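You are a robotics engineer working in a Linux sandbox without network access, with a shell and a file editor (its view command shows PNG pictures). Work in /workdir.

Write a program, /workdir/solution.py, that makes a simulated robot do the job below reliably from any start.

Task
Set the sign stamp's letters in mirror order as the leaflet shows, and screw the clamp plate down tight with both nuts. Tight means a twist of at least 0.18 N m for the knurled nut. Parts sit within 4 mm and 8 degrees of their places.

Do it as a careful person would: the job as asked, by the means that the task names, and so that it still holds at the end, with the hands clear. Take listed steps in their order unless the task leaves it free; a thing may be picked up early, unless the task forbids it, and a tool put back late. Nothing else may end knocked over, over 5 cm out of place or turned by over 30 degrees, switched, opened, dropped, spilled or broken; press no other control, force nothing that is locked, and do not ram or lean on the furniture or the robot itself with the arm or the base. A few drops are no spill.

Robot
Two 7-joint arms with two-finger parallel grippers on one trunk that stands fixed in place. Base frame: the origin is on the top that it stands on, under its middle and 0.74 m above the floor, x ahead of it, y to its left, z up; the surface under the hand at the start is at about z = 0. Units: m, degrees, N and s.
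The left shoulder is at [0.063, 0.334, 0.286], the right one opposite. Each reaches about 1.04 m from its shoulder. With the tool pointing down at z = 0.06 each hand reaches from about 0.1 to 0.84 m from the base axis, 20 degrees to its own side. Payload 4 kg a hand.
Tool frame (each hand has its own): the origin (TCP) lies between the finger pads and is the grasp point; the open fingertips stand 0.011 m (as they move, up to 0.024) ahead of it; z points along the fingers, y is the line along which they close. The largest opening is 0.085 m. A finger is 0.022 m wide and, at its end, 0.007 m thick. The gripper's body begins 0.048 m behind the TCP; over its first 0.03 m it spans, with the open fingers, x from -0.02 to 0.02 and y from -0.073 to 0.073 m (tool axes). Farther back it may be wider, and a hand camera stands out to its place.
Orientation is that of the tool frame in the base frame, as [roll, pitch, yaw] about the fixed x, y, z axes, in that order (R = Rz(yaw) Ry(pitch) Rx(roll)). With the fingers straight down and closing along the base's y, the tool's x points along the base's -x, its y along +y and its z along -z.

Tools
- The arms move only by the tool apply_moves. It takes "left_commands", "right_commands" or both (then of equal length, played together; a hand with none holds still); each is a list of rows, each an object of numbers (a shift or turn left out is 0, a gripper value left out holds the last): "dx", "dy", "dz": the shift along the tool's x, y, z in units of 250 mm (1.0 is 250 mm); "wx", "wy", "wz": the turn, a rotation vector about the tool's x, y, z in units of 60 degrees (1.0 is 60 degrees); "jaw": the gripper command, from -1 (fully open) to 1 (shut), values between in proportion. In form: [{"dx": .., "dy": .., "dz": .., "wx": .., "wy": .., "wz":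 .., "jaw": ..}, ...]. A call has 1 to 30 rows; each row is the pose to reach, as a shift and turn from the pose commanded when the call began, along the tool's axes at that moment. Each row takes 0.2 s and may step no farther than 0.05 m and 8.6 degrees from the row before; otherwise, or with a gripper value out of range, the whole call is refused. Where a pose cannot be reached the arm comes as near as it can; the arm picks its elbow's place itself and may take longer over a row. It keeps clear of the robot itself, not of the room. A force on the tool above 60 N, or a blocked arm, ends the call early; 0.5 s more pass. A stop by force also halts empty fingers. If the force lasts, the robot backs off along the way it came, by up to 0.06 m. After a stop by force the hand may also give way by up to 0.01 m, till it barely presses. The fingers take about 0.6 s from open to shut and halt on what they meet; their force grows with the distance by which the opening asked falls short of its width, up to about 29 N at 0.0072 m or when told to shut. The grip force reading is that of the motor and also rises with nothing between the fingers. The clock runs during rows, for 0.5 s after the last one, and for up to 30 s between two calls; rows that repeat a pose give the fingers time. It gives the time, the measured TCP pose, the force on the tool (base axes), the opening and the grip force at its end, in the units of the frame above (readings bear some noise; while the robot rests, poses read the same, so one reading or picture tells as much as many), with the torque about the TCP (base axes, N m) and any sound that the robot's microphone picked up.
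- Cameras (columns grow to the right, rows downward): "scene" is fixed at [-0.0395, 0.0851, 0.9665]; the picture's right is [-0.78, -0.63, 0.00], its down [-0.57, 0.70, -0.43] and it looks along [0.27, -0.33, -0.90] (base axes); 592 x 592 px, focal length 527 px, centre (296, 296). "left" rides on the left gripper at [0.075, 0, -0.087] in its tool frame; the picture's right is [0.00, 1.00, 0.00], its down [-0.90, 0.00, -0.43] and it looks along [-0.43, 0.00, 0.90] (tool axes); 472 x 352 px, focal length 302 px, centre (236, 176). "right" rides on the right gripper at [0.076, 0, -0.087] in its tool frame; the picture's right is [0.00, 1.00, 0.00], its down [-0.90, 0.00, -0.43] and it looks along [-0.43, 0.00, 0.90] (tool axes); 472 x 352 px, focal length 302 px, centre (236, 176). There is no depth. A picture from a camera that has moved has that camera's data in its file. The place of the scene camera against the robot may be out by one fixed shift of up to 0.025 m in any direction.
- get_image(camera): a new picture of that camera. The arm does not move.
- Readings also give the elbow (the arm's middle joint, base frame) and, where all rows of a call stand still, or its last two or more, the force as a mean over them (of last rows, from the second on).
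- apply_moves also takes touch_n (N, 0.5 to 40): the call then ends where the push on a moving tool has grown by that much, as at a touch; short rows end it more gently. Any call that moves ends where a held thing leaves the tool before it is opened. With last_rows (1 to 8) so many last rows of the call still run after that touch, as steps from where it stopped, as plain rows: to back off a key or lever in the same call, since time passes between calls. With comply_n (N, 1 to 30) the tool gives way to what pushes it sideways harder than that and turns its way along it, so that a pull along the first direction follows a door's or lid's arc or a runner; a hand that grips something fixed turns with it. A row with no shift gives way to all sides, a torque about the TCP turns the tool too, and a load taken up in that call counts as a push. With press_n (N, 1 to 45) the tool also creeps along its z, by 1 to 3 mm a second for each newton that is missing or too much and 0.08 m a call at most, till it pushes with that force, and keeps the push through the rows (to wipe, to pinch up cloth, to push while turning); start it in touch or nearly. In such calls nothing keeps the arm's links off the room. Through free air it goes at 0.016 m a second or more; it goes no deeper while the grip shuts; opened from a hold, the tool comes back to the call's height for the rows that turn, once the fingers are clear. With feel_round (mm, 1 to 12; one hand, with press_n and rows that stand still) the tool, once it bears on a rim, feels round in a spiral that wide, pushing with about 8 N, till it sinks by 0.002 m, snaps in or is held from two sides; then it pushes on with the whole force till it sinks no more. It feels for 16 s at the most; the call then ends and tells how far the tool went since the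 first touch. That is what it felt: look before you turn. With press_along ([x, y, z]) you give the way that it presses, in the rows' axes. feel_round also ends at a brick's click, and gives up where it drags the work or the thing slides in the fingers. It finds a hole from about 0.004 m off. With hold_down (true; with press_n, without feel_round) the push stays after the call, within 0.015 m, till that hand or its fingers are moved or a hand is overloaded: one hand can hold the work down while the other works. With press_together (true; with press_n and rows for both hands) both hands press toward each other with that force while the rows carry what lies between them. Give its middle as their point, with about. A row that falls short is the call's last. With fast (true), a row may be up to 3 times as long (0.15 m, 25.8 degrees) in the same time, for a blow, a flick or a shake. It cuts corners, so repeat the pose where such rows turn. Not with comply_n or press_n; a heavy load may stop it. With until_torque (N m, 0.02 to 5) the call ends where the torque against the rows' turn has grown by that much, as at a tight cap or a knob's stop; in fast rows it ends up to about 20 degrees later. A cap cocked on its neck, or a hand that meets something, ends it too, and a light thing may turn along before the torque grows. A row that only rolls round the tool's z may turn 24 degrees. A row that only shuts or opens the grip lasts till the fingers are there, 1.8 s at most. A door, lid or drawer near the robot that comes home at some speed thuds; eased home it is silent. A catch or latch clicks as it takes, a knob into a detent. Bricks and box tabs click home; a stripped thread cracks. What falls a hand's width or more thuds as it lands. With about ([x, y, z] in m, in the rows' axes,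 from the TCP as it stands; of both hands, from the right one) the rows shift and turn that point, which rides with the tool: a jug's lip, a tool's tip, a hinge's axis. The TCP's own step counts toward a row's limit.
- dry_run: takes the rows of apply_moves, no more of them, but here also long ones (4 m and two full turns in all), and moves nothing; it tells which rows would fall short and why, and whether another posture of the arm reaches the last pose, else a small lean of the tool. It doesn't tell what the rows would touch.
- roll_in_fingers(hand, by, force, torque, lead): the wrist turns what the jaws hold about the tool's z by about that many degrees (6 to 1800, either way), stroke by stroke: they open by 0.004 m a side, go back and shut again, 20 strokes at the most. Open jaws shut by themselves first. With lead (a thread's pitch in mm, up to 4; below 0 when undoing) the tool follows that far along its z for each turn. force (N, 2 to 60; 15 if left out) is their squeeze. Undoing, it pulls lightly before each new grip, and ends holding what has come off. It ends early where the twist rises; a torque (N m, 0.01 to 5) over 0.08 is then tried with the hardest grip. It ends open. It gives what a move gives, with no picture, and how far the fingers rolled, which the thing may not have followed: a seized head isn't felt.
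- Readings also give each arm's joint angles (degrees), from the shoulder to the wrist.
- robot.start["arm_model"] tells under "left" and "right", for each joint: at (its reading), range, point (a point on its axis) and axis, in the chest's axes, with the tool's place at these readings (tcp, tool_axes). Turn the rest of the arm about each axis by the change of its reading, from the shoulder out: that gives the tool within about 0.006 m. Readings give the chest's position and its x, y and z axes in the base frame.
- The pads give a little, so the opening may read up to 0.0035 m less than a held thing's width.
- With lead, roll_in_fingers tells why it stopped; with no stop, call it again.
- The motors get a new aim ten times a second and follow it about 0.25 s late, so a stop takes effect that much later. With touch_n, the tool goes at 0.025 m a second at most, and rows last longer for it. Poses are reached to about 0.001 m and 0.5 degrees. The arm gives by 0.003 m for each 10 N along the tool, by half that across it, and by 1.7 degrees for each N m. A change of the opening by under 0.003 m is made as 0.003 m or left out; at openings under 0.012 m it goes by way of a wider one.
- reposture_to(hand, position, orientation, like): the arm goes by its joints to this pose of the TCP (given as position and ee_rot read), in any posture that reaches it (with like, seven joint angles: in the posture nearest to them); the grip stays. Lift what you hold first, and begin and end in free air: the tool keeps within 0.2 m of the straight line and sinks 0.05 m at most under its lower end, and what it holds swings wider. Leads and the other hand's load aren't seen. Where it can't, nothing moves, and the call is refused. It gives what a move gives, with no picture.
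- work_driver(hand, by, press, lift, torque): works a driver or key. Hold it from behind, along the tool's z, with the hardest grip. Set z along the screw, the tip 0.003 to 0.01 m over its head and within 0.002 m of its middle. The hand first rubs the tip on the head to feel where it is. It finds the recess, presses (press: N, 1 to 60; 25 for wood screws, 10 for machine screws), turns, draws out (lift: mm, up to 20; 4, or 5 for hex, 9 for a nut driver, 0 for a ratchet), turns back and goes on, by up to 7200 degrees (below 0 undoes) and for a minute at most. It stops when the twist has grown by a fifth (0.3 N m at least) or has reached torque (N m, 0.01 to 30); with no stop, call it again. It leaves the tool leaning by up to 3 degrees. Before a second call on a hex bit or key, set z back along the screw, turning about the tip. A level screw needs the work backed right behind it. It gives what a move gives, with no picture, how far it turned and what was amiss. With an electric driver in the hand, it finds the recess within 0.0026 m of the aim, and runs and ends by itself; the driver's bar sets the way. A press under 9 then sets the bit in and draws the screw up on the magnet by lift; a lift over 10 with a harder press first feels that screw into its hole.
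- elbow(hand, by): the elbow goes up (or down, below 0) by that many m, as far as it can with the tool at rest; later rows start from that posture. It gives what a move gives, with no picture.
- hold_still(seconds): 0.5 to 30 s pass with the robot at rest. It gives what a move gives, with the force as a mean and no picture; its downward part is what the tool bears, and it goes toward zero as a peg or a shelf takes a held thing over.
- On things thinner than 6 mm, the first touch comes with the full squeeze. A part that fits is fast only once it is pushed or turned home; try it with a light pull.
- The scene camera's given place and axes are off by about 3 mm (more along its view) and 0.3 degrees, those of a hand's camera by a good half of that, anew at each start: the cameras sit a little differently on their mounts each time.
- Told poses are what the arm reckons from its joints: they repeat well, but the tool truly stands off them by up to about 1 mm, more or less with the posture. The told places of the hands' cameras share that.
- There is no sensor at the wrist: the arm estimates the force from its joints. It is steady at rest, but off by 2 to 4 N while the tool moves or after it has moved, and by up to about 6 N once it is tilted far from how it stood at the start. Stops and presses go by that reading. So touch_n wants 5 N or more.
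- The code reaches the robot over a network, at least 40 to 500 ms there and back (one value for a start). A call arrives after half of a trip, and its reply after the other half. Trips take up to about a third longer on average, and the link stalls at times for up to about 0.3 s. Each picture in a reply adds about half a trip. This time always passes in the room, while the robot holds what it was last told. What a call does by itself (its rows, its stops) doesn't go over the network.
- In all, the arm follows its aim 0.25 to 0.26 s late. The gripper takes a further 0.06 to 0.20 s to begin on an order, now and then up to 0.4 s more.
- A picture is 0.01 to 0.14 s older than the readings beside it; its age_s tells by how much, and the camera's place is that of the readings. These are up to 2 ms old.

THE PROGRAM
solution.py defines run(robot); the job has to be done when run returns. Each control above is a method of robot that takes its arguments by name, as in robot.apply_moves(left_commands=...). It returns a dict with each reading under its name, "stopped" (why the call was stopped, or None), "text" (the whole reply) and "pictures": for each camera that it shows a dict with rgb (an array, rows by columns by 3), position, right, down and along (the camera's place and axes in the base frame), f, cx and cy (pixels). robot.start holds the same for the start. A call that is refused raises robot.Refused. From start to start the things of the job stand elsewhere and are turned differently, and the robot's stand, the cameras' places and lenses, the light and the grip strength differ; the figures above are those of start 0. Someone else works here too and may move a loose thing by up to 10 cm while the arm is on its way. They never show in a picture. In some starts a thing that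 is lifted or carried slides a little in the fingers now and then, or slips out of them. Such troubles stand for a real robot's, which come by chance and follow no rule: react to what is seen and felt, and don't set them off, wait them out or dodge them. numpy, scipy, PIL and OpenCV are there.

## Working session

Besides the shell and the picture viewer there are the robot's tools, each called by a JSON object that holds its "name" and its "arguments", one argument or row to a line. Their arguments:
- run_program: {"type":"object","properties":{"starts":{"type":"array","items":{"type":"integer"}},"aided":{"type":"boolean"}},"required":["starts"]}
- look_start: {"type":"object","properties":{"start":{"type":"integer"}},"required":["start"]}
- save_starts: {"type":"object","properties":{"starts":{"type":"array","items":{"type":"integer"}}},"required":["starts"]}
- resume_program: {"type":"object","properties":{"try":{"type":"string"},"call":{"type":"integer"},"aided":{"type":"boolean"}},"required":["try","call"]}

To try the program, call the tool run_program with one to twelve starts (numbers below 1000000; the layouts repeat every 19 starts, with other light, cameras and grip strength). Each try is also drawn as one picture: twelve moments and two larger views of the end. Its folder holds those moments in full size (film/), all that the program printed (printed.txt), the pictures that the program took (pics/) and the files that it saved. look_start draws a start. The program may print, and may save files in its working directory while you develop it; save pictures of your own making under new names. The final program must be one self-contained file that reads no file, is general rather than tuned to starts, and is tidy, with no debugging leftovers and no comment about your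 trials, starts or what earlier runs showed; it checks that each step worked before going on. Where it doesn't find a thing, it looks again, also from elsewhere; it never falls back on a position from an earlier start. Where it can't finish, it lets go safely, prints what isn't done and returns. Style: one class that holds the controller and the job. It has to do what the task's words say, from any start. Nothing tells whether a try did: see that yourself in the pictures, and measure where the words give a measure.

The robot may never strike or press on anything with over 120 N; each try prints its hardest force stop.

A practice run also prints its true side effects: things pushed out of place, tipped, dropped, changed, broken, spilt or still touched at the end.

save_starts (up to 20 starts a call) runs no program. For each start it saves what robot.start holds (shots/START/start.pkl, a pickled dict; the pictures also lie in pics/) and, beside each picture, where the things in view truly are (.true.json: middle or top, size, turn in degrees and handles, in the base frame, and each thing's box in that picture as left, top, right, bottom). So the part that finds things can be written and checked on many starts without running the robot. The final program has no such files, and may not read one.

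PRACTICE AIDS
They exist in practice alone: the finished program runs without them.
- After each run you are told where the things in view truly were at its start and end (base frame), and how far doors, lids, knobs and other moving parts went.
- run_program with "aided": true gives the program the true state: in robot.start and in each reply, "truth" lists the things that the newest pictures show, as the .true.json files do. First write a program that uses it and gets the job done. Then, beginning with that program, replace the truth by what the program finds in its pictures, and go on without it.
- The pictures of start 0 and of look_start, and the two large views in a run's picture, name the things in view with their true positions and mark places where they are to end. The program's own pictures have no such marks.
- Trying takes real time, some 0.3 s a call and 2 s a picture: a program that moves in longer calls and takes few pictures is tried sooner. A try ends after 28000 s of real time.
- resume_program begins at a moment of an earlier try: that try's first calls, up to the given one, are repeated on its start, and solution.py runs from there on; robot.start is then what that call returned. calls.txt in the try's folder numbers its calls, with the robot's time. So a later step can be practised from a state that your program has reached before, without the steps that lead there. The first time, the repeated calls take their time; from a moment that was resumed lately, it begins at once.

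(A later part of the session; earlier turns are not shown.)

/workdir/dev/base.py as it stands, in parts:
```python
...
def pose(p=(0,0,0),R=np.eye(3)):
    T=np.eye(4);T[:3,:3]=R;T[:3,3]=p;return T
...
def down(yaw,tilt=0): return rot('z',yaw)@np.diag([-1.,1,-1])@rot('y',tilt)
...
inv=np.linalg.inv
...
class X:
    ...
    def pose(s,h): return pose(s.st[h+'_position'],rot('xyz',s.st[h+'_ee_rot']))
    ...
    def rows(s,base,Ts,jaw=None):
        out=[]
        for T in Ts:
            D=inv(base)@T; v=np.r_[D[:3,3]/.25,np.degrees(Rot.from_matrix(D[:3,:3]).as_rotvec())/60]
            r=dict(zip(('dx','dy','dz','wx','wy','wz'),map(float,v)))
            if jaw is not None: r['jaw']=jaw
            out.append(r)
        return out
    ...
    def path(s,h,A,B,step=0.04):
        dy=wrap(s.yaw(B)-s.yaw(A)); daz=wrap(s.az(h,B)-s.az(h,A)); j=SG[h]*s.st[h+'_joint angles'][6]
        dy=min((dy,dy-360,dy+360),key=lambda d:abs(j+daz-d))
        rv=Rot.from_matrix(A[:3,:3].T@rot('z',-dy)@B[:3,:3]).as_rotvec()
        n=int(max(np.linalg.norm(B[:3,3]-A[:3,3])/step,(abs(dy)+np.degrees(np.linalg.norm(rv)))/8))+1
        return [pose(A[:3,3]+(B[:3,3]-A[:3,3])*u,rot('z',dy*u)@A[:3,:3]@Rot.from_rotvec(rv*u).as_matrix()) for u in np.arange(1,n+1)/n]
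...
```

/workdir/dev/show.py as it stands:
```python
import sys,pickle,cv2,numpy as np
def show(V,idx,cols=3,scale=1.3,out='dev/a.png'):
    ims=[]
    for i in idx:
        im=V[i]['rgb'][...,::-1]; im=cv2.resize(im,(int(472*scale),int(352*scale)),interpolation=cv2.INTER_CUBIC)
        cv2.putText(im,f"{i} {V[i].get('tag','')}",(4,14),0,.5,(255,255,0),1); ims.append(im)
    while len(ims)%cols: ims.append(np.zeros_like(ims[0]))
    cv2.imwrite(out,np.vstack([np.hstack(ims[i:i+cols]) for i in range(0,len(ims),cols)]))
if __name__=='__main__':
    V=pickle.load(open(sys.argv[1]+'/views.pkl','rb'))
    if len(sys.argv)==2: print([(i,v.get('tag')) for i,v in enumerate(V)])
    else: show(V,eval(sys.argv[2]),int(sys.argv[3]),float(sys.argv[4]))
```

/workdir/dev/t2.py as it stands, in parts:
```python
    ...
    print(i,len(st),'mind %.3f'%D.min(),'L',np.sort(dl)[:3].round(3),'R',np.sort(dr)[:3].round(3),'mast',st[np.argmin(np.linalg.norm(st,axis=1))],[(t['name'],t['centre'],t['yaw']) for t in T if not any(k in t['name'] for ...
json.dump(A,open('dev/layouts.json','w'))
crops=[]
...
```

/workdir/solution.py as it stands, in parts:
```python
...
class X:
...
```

View /workdir/dev/a.png

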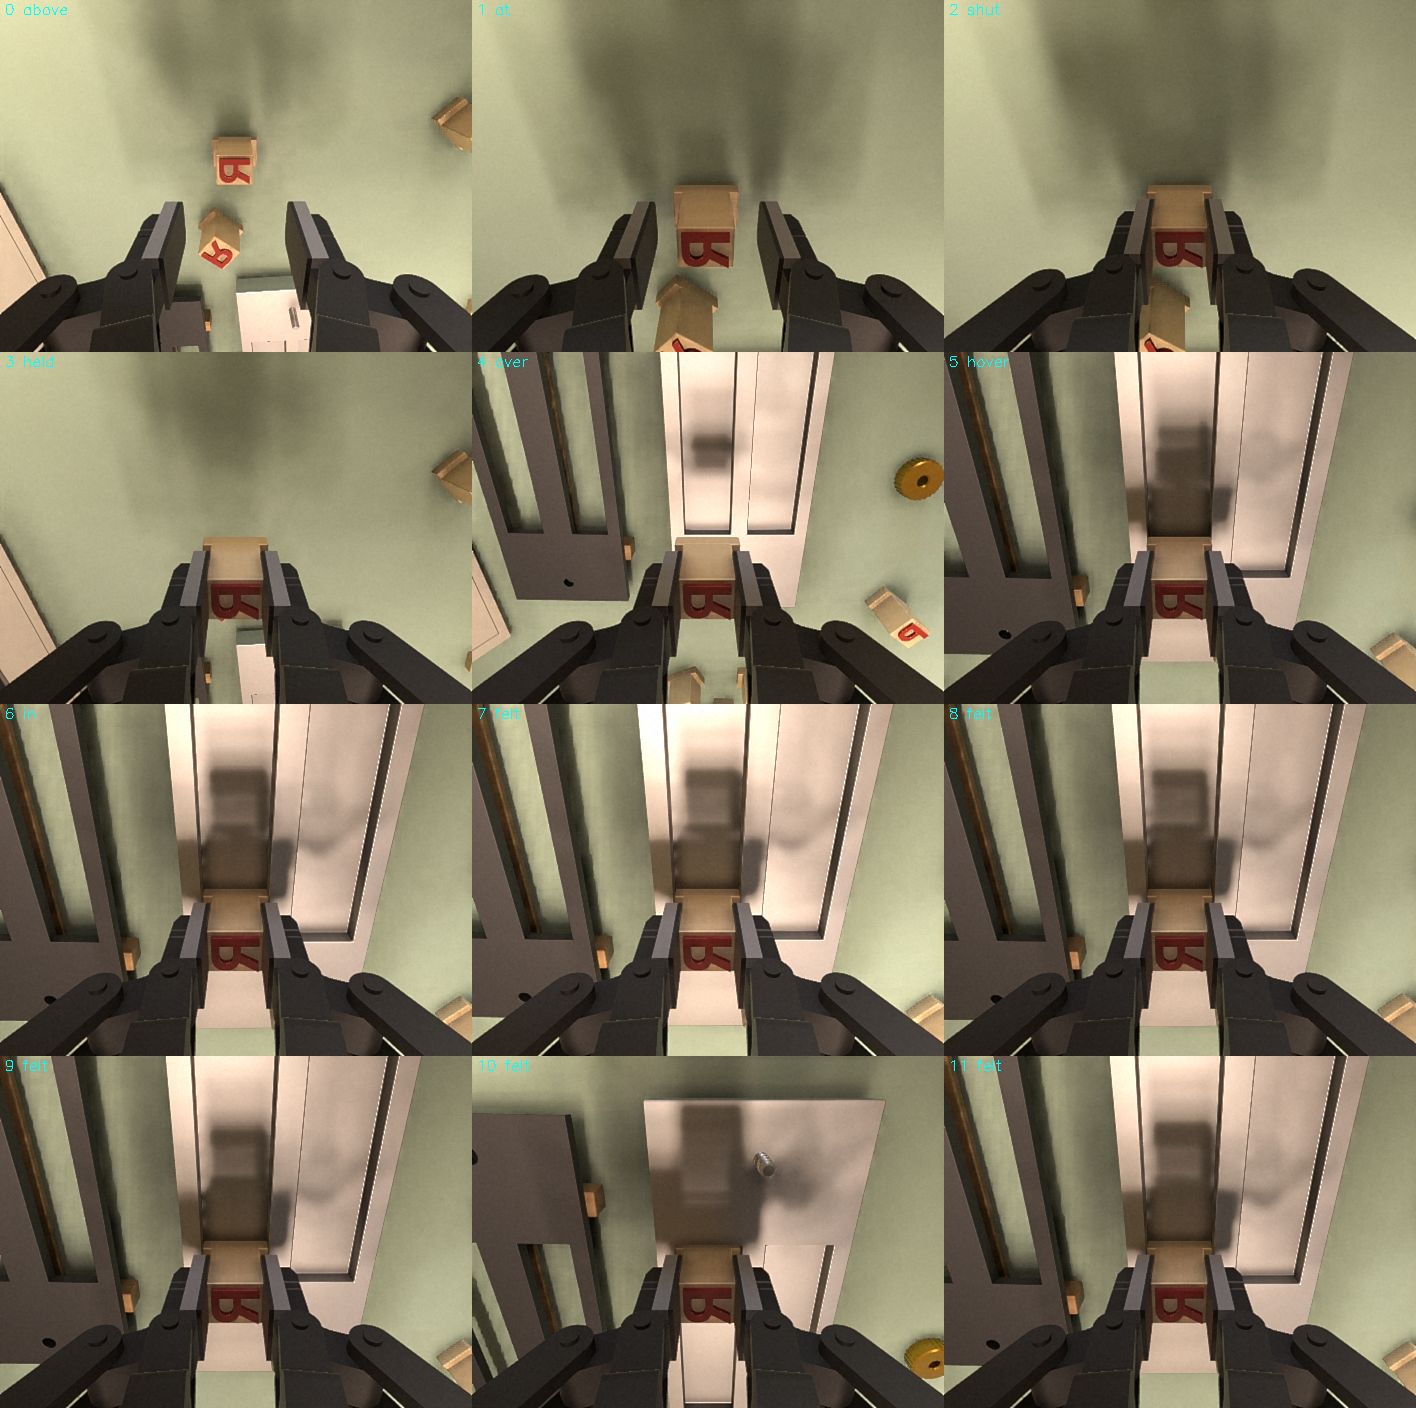

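```bash
cd /workdir; cat > dev/lay.py <<'E'
import json,cv2,numpy as np
L=json.load(open('dev/layouts.json'))
S=380
def P(x,y): return (int((0.62-y)*S),int((0.72-x)*S))
ims=[]
for k in range(19):
    im=np.full((int(.82*S),int(1.24*S),3),255,np.uint8)
    for t in L[str(k)]:
        a=np.radians(t['yaw']); ex=np.array([np.cos(a),np.sin(a)]); ey=np.array([-ex[1],ex[0]]); c=np.array(t['centre'][:2]); w,h=t['size'][:2]
        pts=np.array([P(*(c+ex*w/2*i+ey*h/2*j)) for i,j in((1,1),(1,-1),(-1,-1),(-1,1))])
        col=(0,0,200) if 'stamp' in t['name'] else (0,160,220) if 'nut' in t['name'] else (90,90,90)
        cv2.polylines(im,[pts],True,col,1)
        if 'stamp' in t['name']: cv2.line(im,P(*c),P(*(c+ey*.025)),col,1); cv2.putText(im,t['name'].split()[-2][0],(P(*c)[0]+6,P(*c)[1]+10),0,.35,(0,0,0))
    for b in((0.06,.33),(.06,-.33),(0,0)): cv2.circle(im,P(*b),int(.046*S),(200,0,0),1)
    for b in((0.06,.33),(.06,-.33)): cv2.circle(im,P(*b),int(.235*S),(255,200,200),1)
    cv2.putText(im,str(k),(4,16),0,.6,(0,0,0)); cv2.rectangle(im,(0,0),im.shape[1::-1],(0,0,0)); ims.append(im)
ims.append(ims[0]*0)
cv2.imwrite('dev/b.png',np.vstack([np.hstack(ims[i:i+4]) for i in range(0,20,4)]))
E
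python dev/lay.py;  python dev/show.py runs/006_start0 "range(23,35)" 3 1.0
```

```text
(no output)
```

View /workdir/dev/b.png

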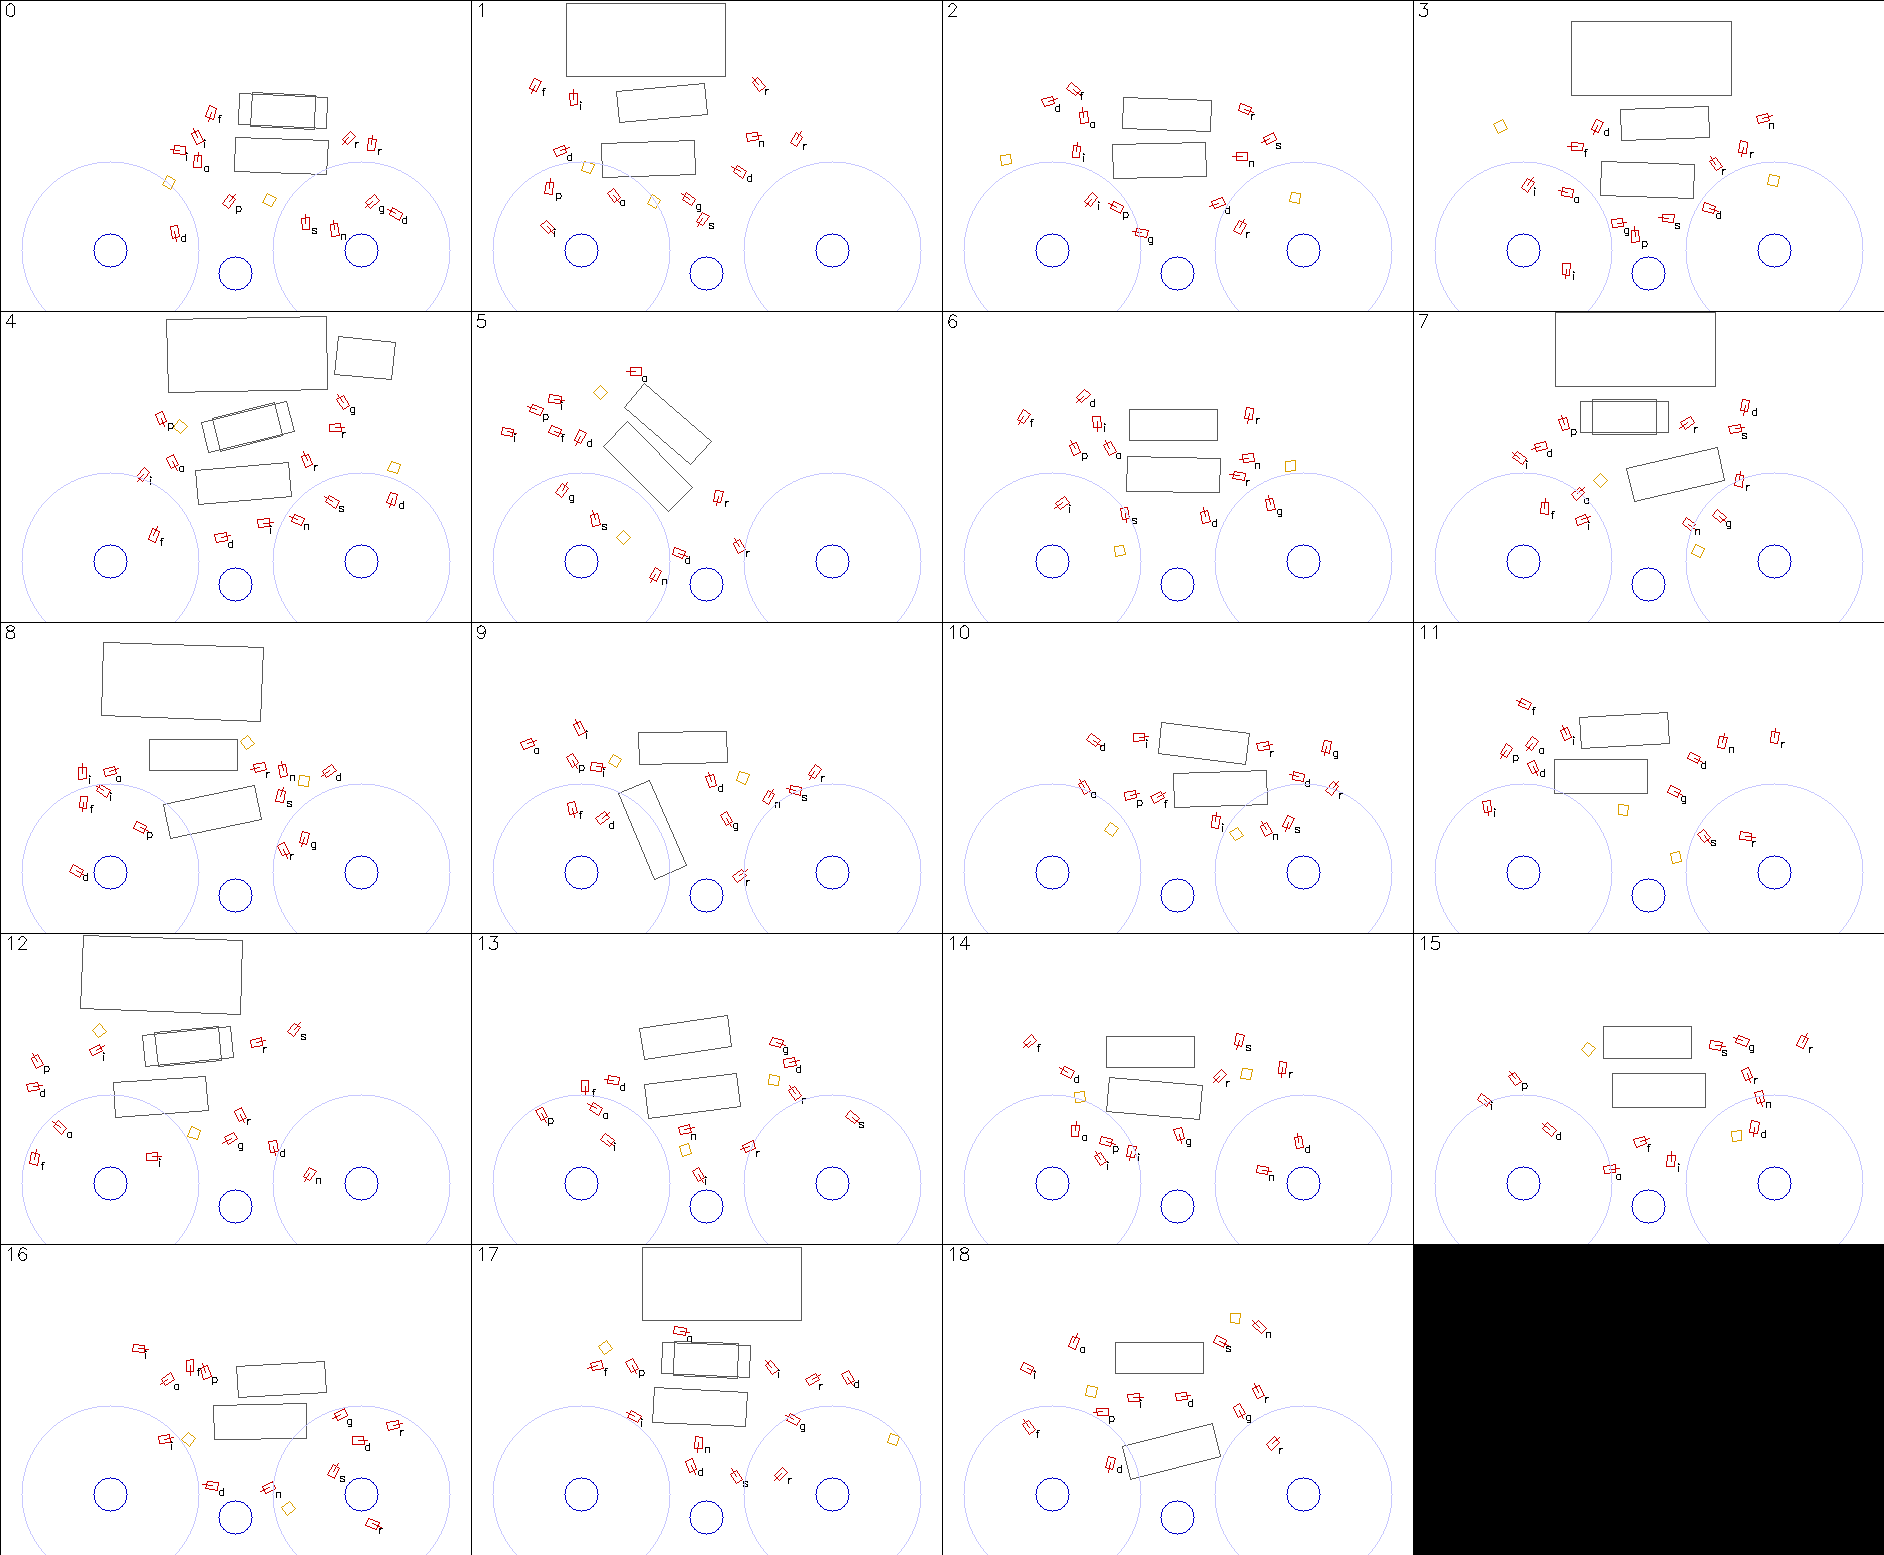

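View /workdir/dev/a.png

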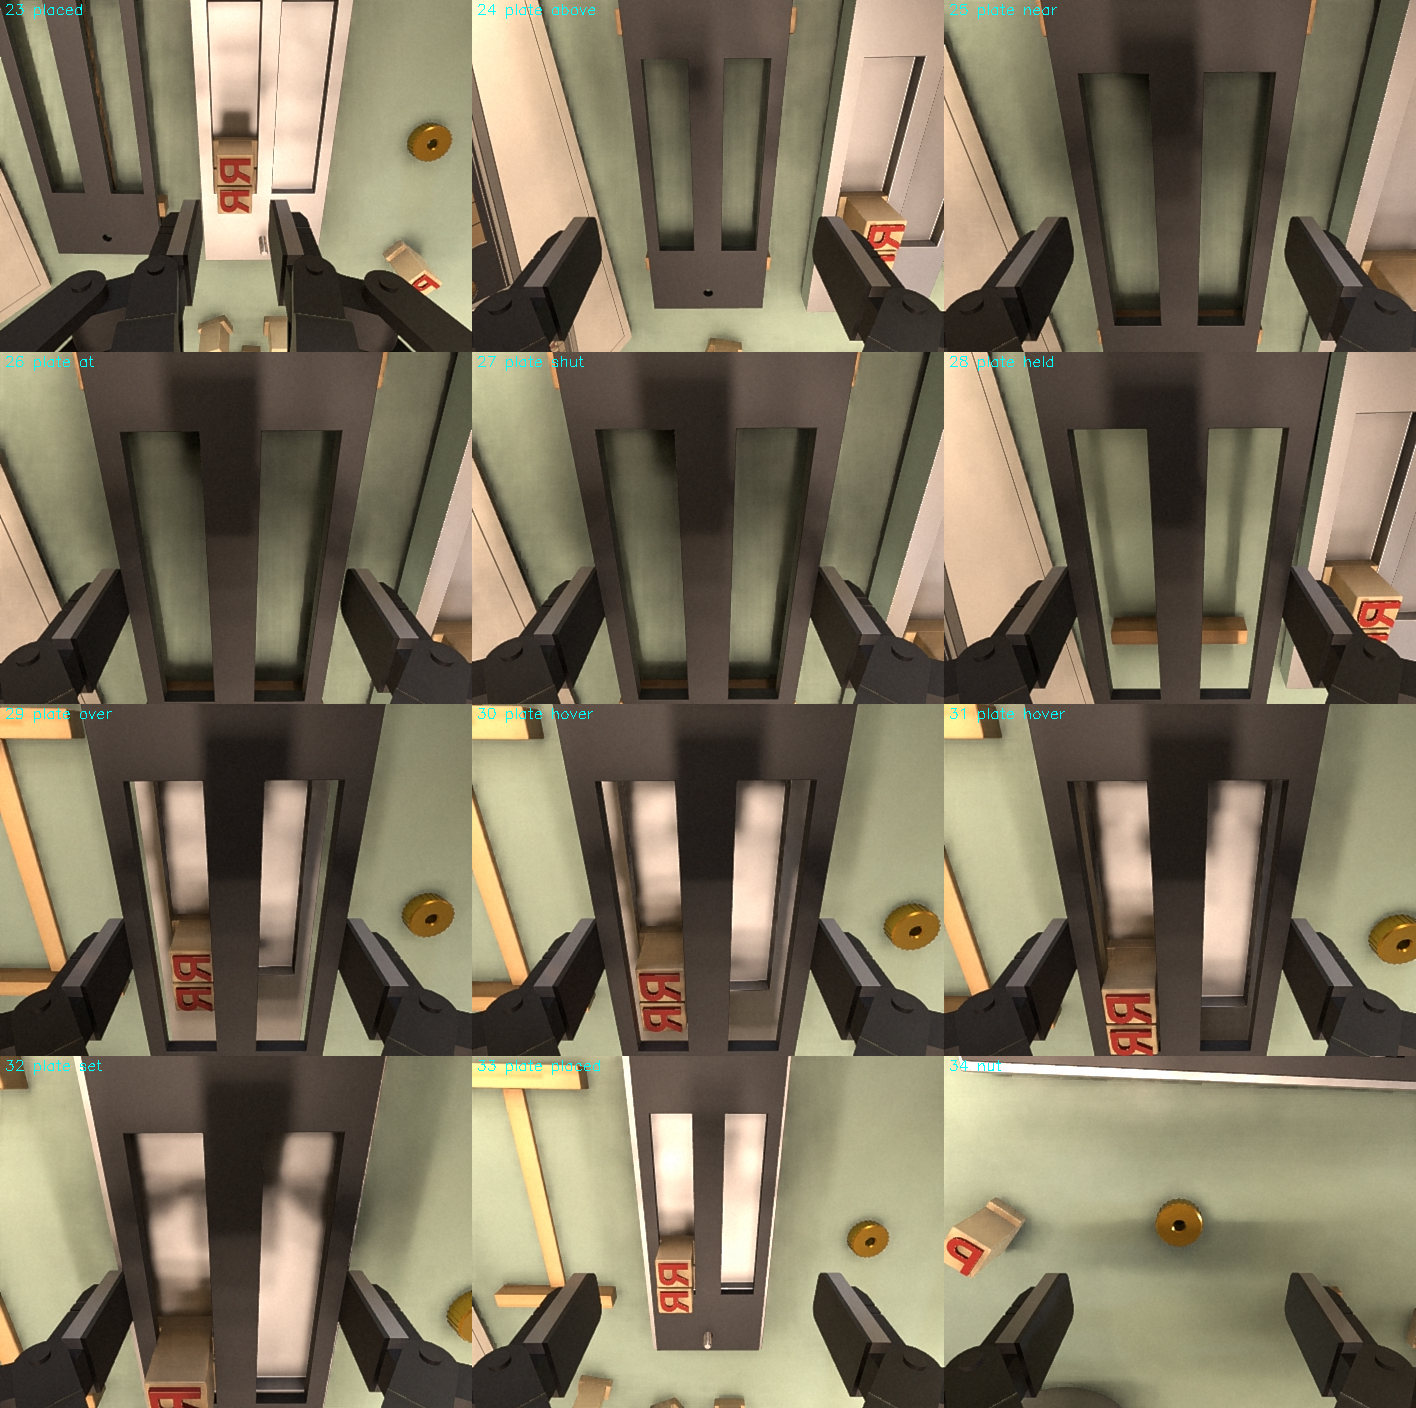

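```bash
cd /workdir; python - <<'E'
import sys; sys.path.insert(0,'dev')
from geo import *
from scipy.spatial.transform import Rotation as Rot
V=pickle.load(open('runs/005_start0/views.pkl','rb'))
for i in range(39,48):
    s=V[i]['state']; print(i,np.round(V[i]['position'],3),np.round(V[i]['along'],2),s['left_position'],s['left_ee_rot'],s['left_gripper_width'])
E
python dev/show.py runs/005_start0 "range(39,48)" 3 1.2
```

```text
39 [ 0.292 -0.017  0.303] [-0.79  0.09 -0.6 ] [0.2998, 0.5501, 0.35] [-180.0, 0.0, -89.9] 0.0853
40 [ 0.186 -0.144  0.35 ] [-0.49  0.46 -0.74] [0.2999, 0.55, 0.3499] [-180.0, -0.1, -89.9] 0.0853
41 [ 0.234 -0.217  0.372] [-0.53  0.77 -0.34] [0.2999, 0.55, 0.35] [-180.0, -0.1, -89.9] 0.0853
42 [ 0.377 -0.046  0.305] [-0.95  0.29 -0.15] [0.2998, 0.5501, 0.3501] [-179.9, 0.0, -89.9] 0.0853
43 [0.401 0.01  0.253] [-0.03  0.96 -0.29] [0.3501, 0.251, 0.2008] [-180.0, 0.0, -89.9] 0.0853
44 [0.401 0.01  0.253] [-0.04  0.95 -0.29] [0.3499, 0.2496, 0.1995] [-180.0, 0.0, -89.9] 0.0216
45 [0.401 0.01  0.253] [-0.04  0.95 -0.29] [0.3504, 0.2502, 0.1997] [179.8, 0.1, 0.1] 0.0216
46 [0.401 0.01  0.253] [-0.04  0.95 -0.29] [0.3504, 0.2503, 0.1997] [179.8, 0.1, 0.0] 0.0405
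47 [0.401 0.01  0.253] [-0.04  0.95 -0.29] [0.3504, 0.2503, 0.1997] [179.8, 0.1, 0.0] 0.0848
```

View /workdir/dev/a.png

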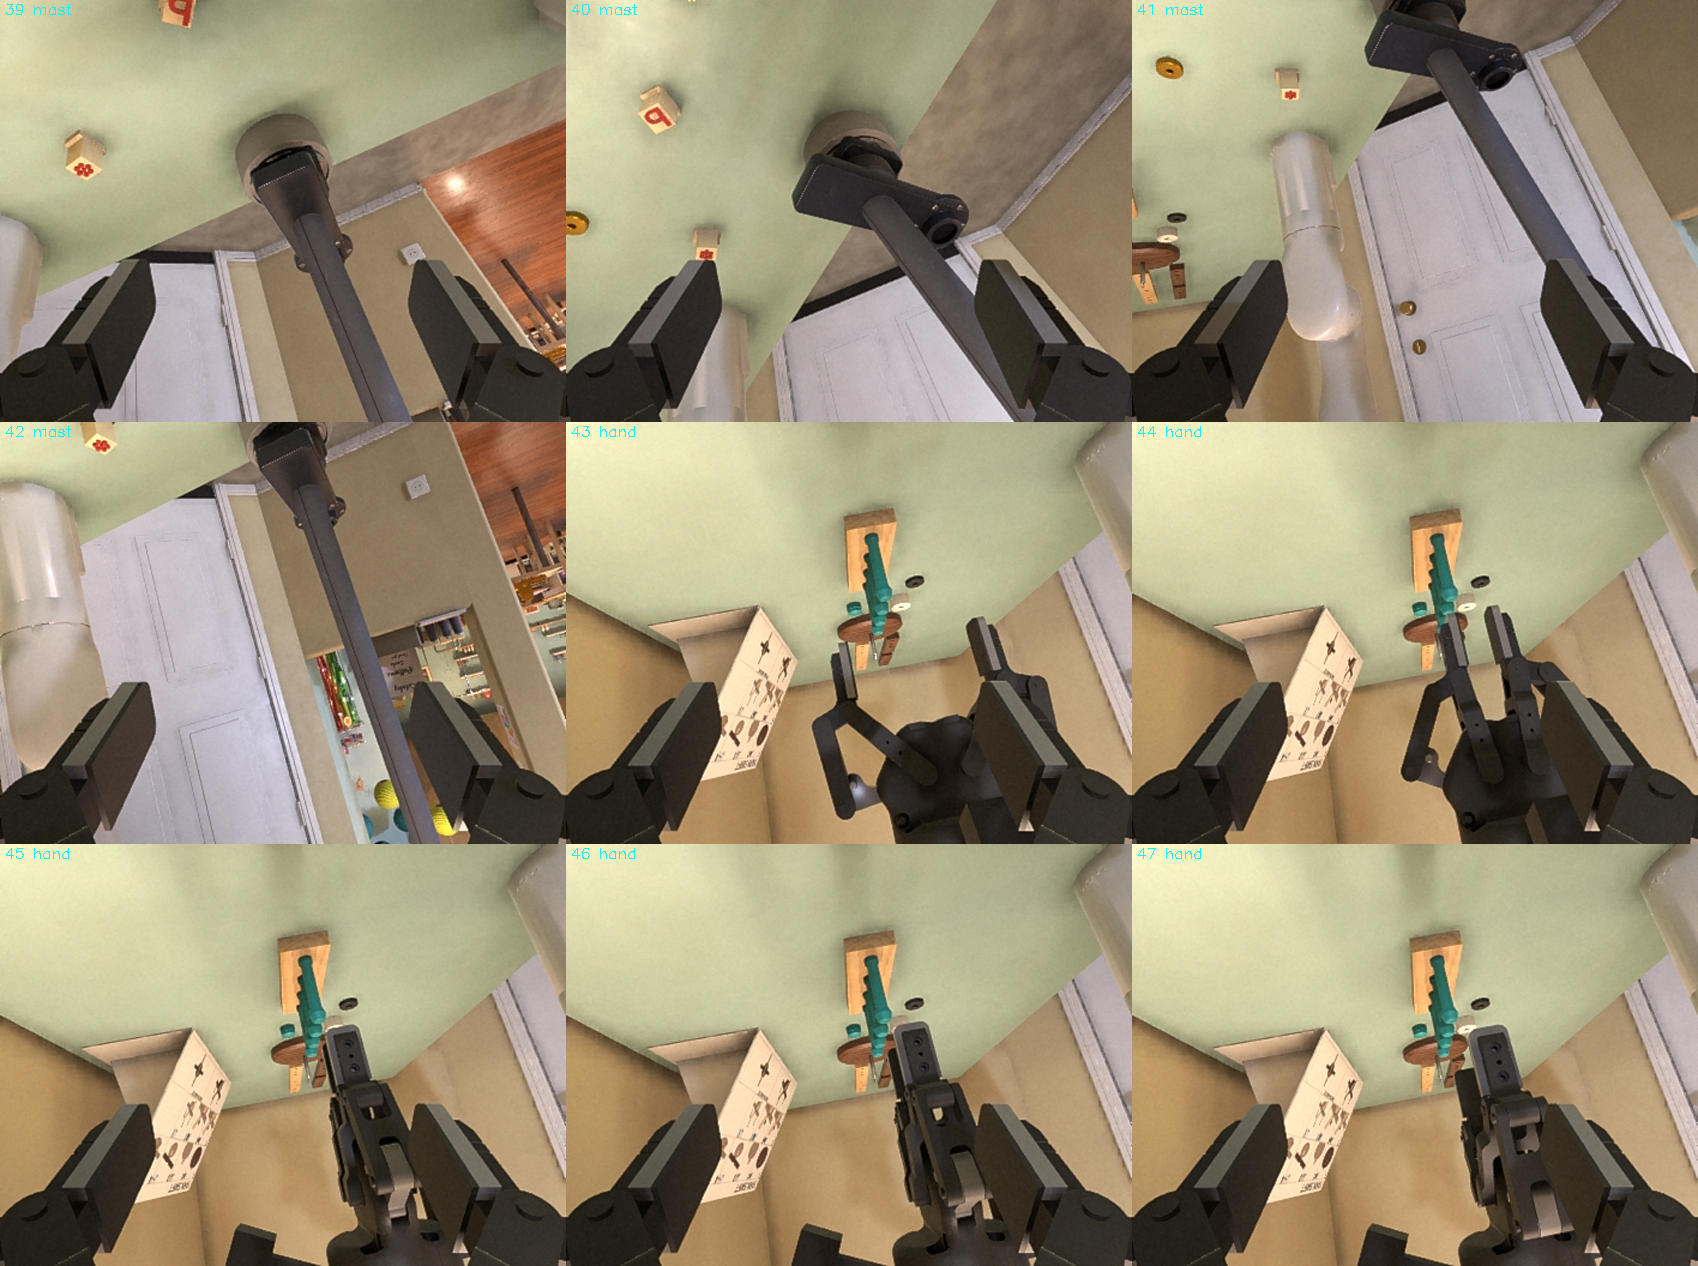

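```bash
cd /workdir; grep -h -B1 "^repo" runs/00[3-8]*/printed.txt | cut -c1-170 | head -24; mkdir -p src; cat > dev/kin.py <<'E'
import numpy as np
from scipy.spatial.transform import Rotation
SIDE={'left':1.,'right':-1.}
SHOULDER=np.array([0.06,0.33,0.286]); UPPER_ARM,FOREARM,HAND,WRIST_OFFSET=.4208,.3143,.3095,.0249
def turn(axis,degrees):
    a=np.radians(np.asarray(degrees,float)); i,j={'x':(1,2),'y':(2,0),'z':(0,1)}[axis]
    R=np.zeros(a.shape+(3,3)); R[...,3-i-j,3-i-j]=1; R[...,i,i]=R[...,j,j]=np.cos(a); R[...,j,i]=np.sin(a); R[...,i,j]=-np.sin(a); return R
def joints_for(hand,T):
    m=np.array([1,SIDE[hand],1]); R=T[:3,:3]*m*m[:,None]; w=T[:3,3]*m-HAND*R[:,2]-SHOULDER
    r=np.sqrt(max(w[0]**2+w[1]**2-WRIST_OFFSET**2,1e-6)); d=np.hypot(r,w[2])
    c4=(d*d-UPPER_ARM**2-FOREARM**2)/(2*UPPER_ARM*FOREARM)
    if abs(c4)>1: return None
    j1=np.arctan2(WRIST_OFFSET,r)-np.arctan2(w[1],w[0]); j4=np.arccos(c4)
    j2=np.arctan2(r,w[2])-np.arctan2(FOREARM*np.sin(j4),UPPER_ARM+FOREARM*c4)
    j1,j2,j4=np.degrees([j1,j2,j4])
    W=(turn('z',-j1)@turn('y',j2+j4)).T@R@turn('z',180)
    j5=(np.degrees(np.arctan2(W[1,2],W[0,2]))+90)%180-90
    W=turn('z',-j5)@W
    return np.array([j1,j2,0,j4,j5,np.degrees(np.arctan2(W[0,2],W[2,2])),np.degrees(np.arctan2(W[1,0],W[1,1]))])
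E
cat dev/base.py dev/kin.py - > solution.py <<'E'
def repo(x,h,T):
    q=joints_for(h,T); t=x.st['t']; q0=np.array(x.st[h+'_joint angles'])
    try: x.st=x.r.reposture_to(hand=h,position=T[:3,3].tolist(),orientation=Rot.from_matrix(T[:3,:3]).as_euler('xyz',degrees=True).tolist(),like=q.tolist())
    except x.r.Refused as e: print('refused',T[:3,3],q.round(),str(e)[:300]); return
    x.aim[h]=T.copy(); E=inv(T)@x.pose(h)
    print('dt %.1f maxdq %.0f'%(x.st['t']-t,abs(q-q0).max()),q.round(),(np.array(x.st[h+'_joint angles'])-q).round(1),(E[:3,3]*1e3).round(1),np.degrees(Rot.from_matrix(E[:3,:3]).as_rotvec()).round(1),x.st['stopped'])
def probe(x,h,Ts,lab):
    r=x.r.dry_run(**{h+'_commands':x.rows(x.aim[h],Ts)}); print(lab,{k:str(v)[:230] for k,v in r.items() if 'short' in k})
def main(x):
    repo(x,'left',pose((.3,.55,.3),down(-90)))
    h='right'
    for p,y,t in (((.3,-.3,.2),0,0),((.3,-.3,.2),120,0),((.3,-.3,.2),-120,0),((.3,0,.12),-90,0),((.3,.2,.12),0,0),((.3,.21,.12),3,0),((.3,.212,.12),3,0),((.3,-.1,.12),90,30),((.2,-.3,.12),180,-40),((.3,-.1,.12),0,-40)):
        repo(x,h,pose(p,down(y,t)))
    for yaw in (180,90,0,-90):
      for z in (.04,.12):
        repo(x,h,pose((.22,0,.12),down(yaw)))
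        probe(x,h,[pose((.2-.006*i,0,z),down(yaw)) for i in range(1,31)],'mast x=.2-.006i yaw %d z %.2f'%(yaw,z))
    for yaw in (180,0,-90):
        repo(x,h,pose((.06,.17,.12),down(yaw)))
        probe(x,h,[pose((.06,.17+.004*i,.04),down(yaw)) for i in range(1,31)],'base y=.17+.004i yaw %d'%(yaw))
        probe(x,h,[pose((.06,.17-.005*i,.04),down(yaw)) for i in range(1,31)],'mast y=.17-.005i yaw %d'%(yaw))
        probe(x,h,[pose((0,.17-.005*i,.04),down(yaw)) for i in range(1,31)],'mast x=0 y=.17-.005i yaw %d'%(yaw))
E
```

```text
repo left t 4.3 p [0.2997, 0.5501, 0.35] err [-0.3  0.1  0. ] [ 0.1  0.1 -0.2] j [-38.1, 1.8, 5.0, 96.7, -0.3, 81.4, 132.9] w 0.0853 0.0 F [-1.5, -0.2, 0.0] [0.01, -0.34,
repo right t 8.5 p [0.3504, -0.4, 0.2001] err [0.4 0.  0.1] [-0.1 -0.2 -0.2] j [-24.7, 7.5, -12.0, 120.7, 1.8, 52.0, -78.1] w 0.0853 0.0 F [0.4, 0.7, 0.8] [-0.08, 0.21, 0
--
repo left t 4.3 p [0.2997, 0.5501, 0.35] err [-0.3  0.1  0. ] [ 0.1  0.1 -0.2] j [-38.1, 1.8, 5.0, 96.7, -0.3, 81.4, 132.9] w 0.0853 0.0 F [-1.5, -0.2, 0.0] [0.01, -0.34,
repo right t 8.5 p [0.3504, -0.4, 0.2001] err [0.4 0.  0.1] [-0.1 -0.2 -0.2] j [-24.7, 7.5, -12.0, 120.7, 1.8, 52.0, -78.1] w 0.0853 0.0 F [0.4, 0.7, 0.8] [-0.08, 0.21, 0
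```

{"name": "run_program", "arguments": {
  "starts": [0],
  "aided": true
}}

```text
start 0: the program crashed; ended at 0 s after 0 calls; force stops 0; side effects: none; picture: runs/010_start0/film.png
truly, at the start (base frame, m): type bed middle [0.31, -0.12, 0.018], turned -92.0 degrees; letter s stamp middle [0.131, -0.184, 0.019], turned -87.0 degrees; letter p stamp middle [0.189, 0.017, 0.019], turned -130.0 degrees; letter r stamp middle [0.357, -0.298, 0.019], turned 45.0 degrees; letter i stamp middle [0.325, 0.147, 0.019], turned -6.0 degrees; letter n stamp middle [0.115, -0.261, 0.019], turned -82.0 degrees; letter g stamp middle [0.19, -0.361, 0.019], turned 41.0 degrees; daisy stamp middle [0.11, 0.16, 0.019], turned 100.0 degrees; letter f stamp middle [0.424, 0.064, 0.019], turned 73.0 degrees; letter a stamp middle [0.295, 0.099, 0.019], turned -92.0 degrees; letter i stamp middle [0.358, 0.1, 0.019], turned -65.0 degrees; letter r stamp middle [0.339, -0.358, 0.019], turned -96.0 degrees; daisy stamp middle [0.157, -0.422, 0.019], turned -29.0 degrees; clamp plate middle [0.428, -0.125, 0.017], turned -93.0 degrees; knurled nut middle [0.24, 0.175, 0.005], turned 59.0 degrees; knurled nut middle [0.193, -0.089, 0.005], turned 153.0 degrees
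truly, at the end (base frame, m): type bed middle [0.31, -0.12, 0.018], turned -92.0 degrees; letter s stamp middle [0.131, -0.184, 0.019], turned -87.0 degrees; letter p stamp middle [0.189, 0.017, 0.019], turned -130.0 degrees; letter r stamp middle [0.357, -0.298, 0.019], turned 45.0 degrees; letter i stamp middle [0.325, 0.147, 0.019], turned -6.0 degrees; letter n stamp middle [0.115, -0.261, 0.019], turned -82.0 degrees; letter g stamp middle [0.19, -0.361, 0.019], turned 41.0 degrees; daisy stamp middle [0.11, 0.16, 0.019], turned 100.0 degrees; letter f stamp middle [0.424, 0.064, 0.019], turned 73.0 degrees; letter a stamp middle [0.295, 0.099, 0.019], turned -92.0 degrees; letter i stamp middle [0.358, 0.1, 0.019], turned -65.0 degrees; letter r stamp middle [0.339, -0.358, 0.019], turned -96.0 degrees; daisy stamp middle [0.157, -0.422, 0.019], turned -29.0 degrees; clamp plate middle [0.428, -0.125, 0.017], turned -93.0 degrees; knurled nut middle [0.24, 0.175, 0.005], turned 59.0 degrees; knurled nut middle [0.193, -0.089, 0.005], turned 153.0 degrees
Traceback (most recent call last):
KeyError: 'run'
```

```bash
cd /workdir; cat >> solution.py <<'E'
def run(robot): main(X(robot))
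E
```

```text
(no output)
```

{"name": "run_program", "arguments": {
  "starts": [0],
  "aided": true
}}

```text
start 0: the program ran to its end; ended at 141 s after 39 calls; force stops 0; side effects: none; picture: runs/011_start0/film.png
truly, at the start (base frame, m): type bed middle [0.31, -0.12, 0.018], turned -92.0 degrees; letter s stamp middle [0.131, -0.184, 0.019], turned -87.0 degrees; letter p stamp middle [0.189, 0.017, 0.019], turned -130.0 degrees; letter r stamp middle [0.357, -0.298, 0.019], turned 45.0 degrees; letter i stamp middle [0.325, 0.147, 0.019], turned -6.0 degrees; letter n stamp middle [0.115, -0.261, 0.019], turned -82.0 degrees; letter g stamp middle [0.19, -0.361, 0.019], turned 41.0 degrees; daisy stamp middle [0.11, 0.16, 0.019], turned 100.0 degrees; letter f stamp middle [0.424, 0.064, 0.019], turned 73.0 degrees; letter a stamp middle [0.295, 0.099, 0.019], turned -92.0 degrees; letter i stamp middle [0.358, 0.1, 0.019], turned -65.0 degrees; letter r stamp middle [0.339, -0.358, 0.019], turned -96.0 degrees; daisy stamp middle [0.157, -0.422, 0.019], turned -29.0 degrees; clamp plate middle [0.428, -0.125, 0.017], turned -93.0 degrees; knurled nut middle [0.24, 0.175, 0.005], turned 59.0 degrees; knurled nut middle [0.193, -0.089, 0.005], turned 153.0 degrees
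truly, at the end (base frame, m): type bed middle [0.31, -0.12, 0.018], turned -92.0 degrees; letter p stamp middle [0.189, 0.017, 0.019], turned -130.0 degrees; letter i stamp middle [0.325, 0.147, 0.019], turned -6.0 degrees; letter n stamp middle [0.115, -0.261, 0.019], turned -82.0 degrees; daisy stamp middle [0.11, 0.16, 0.019], turned 100.0 degrees; letter f stamp middle [0.424, 0.064, 0.019], turned 73.0 degrees; letter a stamp middle [0.295, 0.099, 0.019], turned -92.0 degrees; letter i stamp middle [0.358, 0.1, 0.019], turned -65.0 degrees; clamp plate middle [0.428, -0.125, 0.017], turned -93.0 degrees; knurled nut middle [0.24, 0.175, 0.005], turned 59.0 degrees; peg block middle [0.336, 0.47, 0.01], turned -90.0 degrees
eet the robot's body; short by 0.007 m and 0.0 degrees; no clear posture reaches the last pose from here)"}
mast y=.17-.005i yaw 180 {'right hand would fall short': "row 20, 21, 22, 23, 24, 25, 26, 27, 28, 29, 30 (row 20: the arm would meet the robot's body; short by 0.003 m and 0.0 degrees; no clear posture reaches the last pose from here; it does with the tool turned by [-30.0, 0.0, 0.0] deg"}
mast x=0 y=.17-.005i yaw 180 {'right hand would fall short': "row 13, 14, 15, 16, 17, 18, 19, 20, 21, 22, 23, 24, 25, 26, 27, 28, 29, 30 (row 13: the arm would meet the robot's body; short by 0.006 m and 0.0 degrees; no clear posture reaches the last pose from here)"}
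dt 10.0 maxdq 177 [93. 37.  0. 91.  0. 52. 87.] [-5.4  0.2 -3.7 -0.3  2.8  0.1  0.6] [-0.1 -0.1  0.1] [0.  0.  0.2] None
base y=.17+.004i yaw 0 {'right hand would fall short': "row 10, 11, 12, 13, 14, 15, 16, 17, 18, 19, 20, 21, 22, 23, 24, 25, 26, 27, 28, 29, 30 (row 10: the arm would meet the robot's body; short by 0.006 m and 0.0 degrees; no clear posture reaches the last pose from here)"}
mast y=.17-.005i yaw 0 {'right hand would fall short': "row 20, 21, 22, 23, 24, 25, 26, 27, 28, 29, 30 (row 20: the arm would meet the robot's body; short by 0.003 m and 0.0 degrees; no clear posture reaches the last pose from here; it does with the tool turned by [-30.0, 0.0, 0.0] deg"}
mast x=0 y=.17-.005i yaw 0 {'right hand would fall short': "row 13, 14, 15, 16, 17, 18, 19, 20, 21, 22, 23, 24, 25, 26, 27, 28, 29, 30 (row 13: the arm would meet the robot's body; short by 0.006 m and 0.0 degrees; no clear posture reaches the last pose from here)"}
dt 5.7 maxdq 91 [93. 37.  0. 91.  0. 52. -3.] [-3.5  0.  -0.4 -0.1 -0.1 -0.1  3.5] [0.3 0.2 0.3] [ 0.3  0.1 -0.2] None
base y=.17+.004i yaw -90 {'right hand would fall short': "row 4, 5, 6, 7, 8, 9, 10, 11, 12, 13, 14, 15, 16, 17, 18, 19, 20, 21, 22, 23, 24, 25, 26, 27, 28, 29, 30 (row 4: the arm would meet the robot's body; short by 0.005 m and 0.0 degrees; no clear posture reaches the last pose from he"}
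mast y=.17-.005i yaw -90 {'right hand would fall short': "row 22, 23, 24, 25, 26, 27, 28, 29, 30 (row 22: the arm would meet the robot's body; short by 0.004 m and 0.0 degrees; no clear posture reaches the last pose from here)"}
mast x=0 y=.17-.005i yaw -90 {'right hand would fall short': "row 20, 21, 22, 23, 24, 25, 26, 27, 28, 29, 30 (row 20: the arm would meet the robot's body; short by 0.003 m and 0.0 degrees; no clear posture reaches the last pose from here)"}
```

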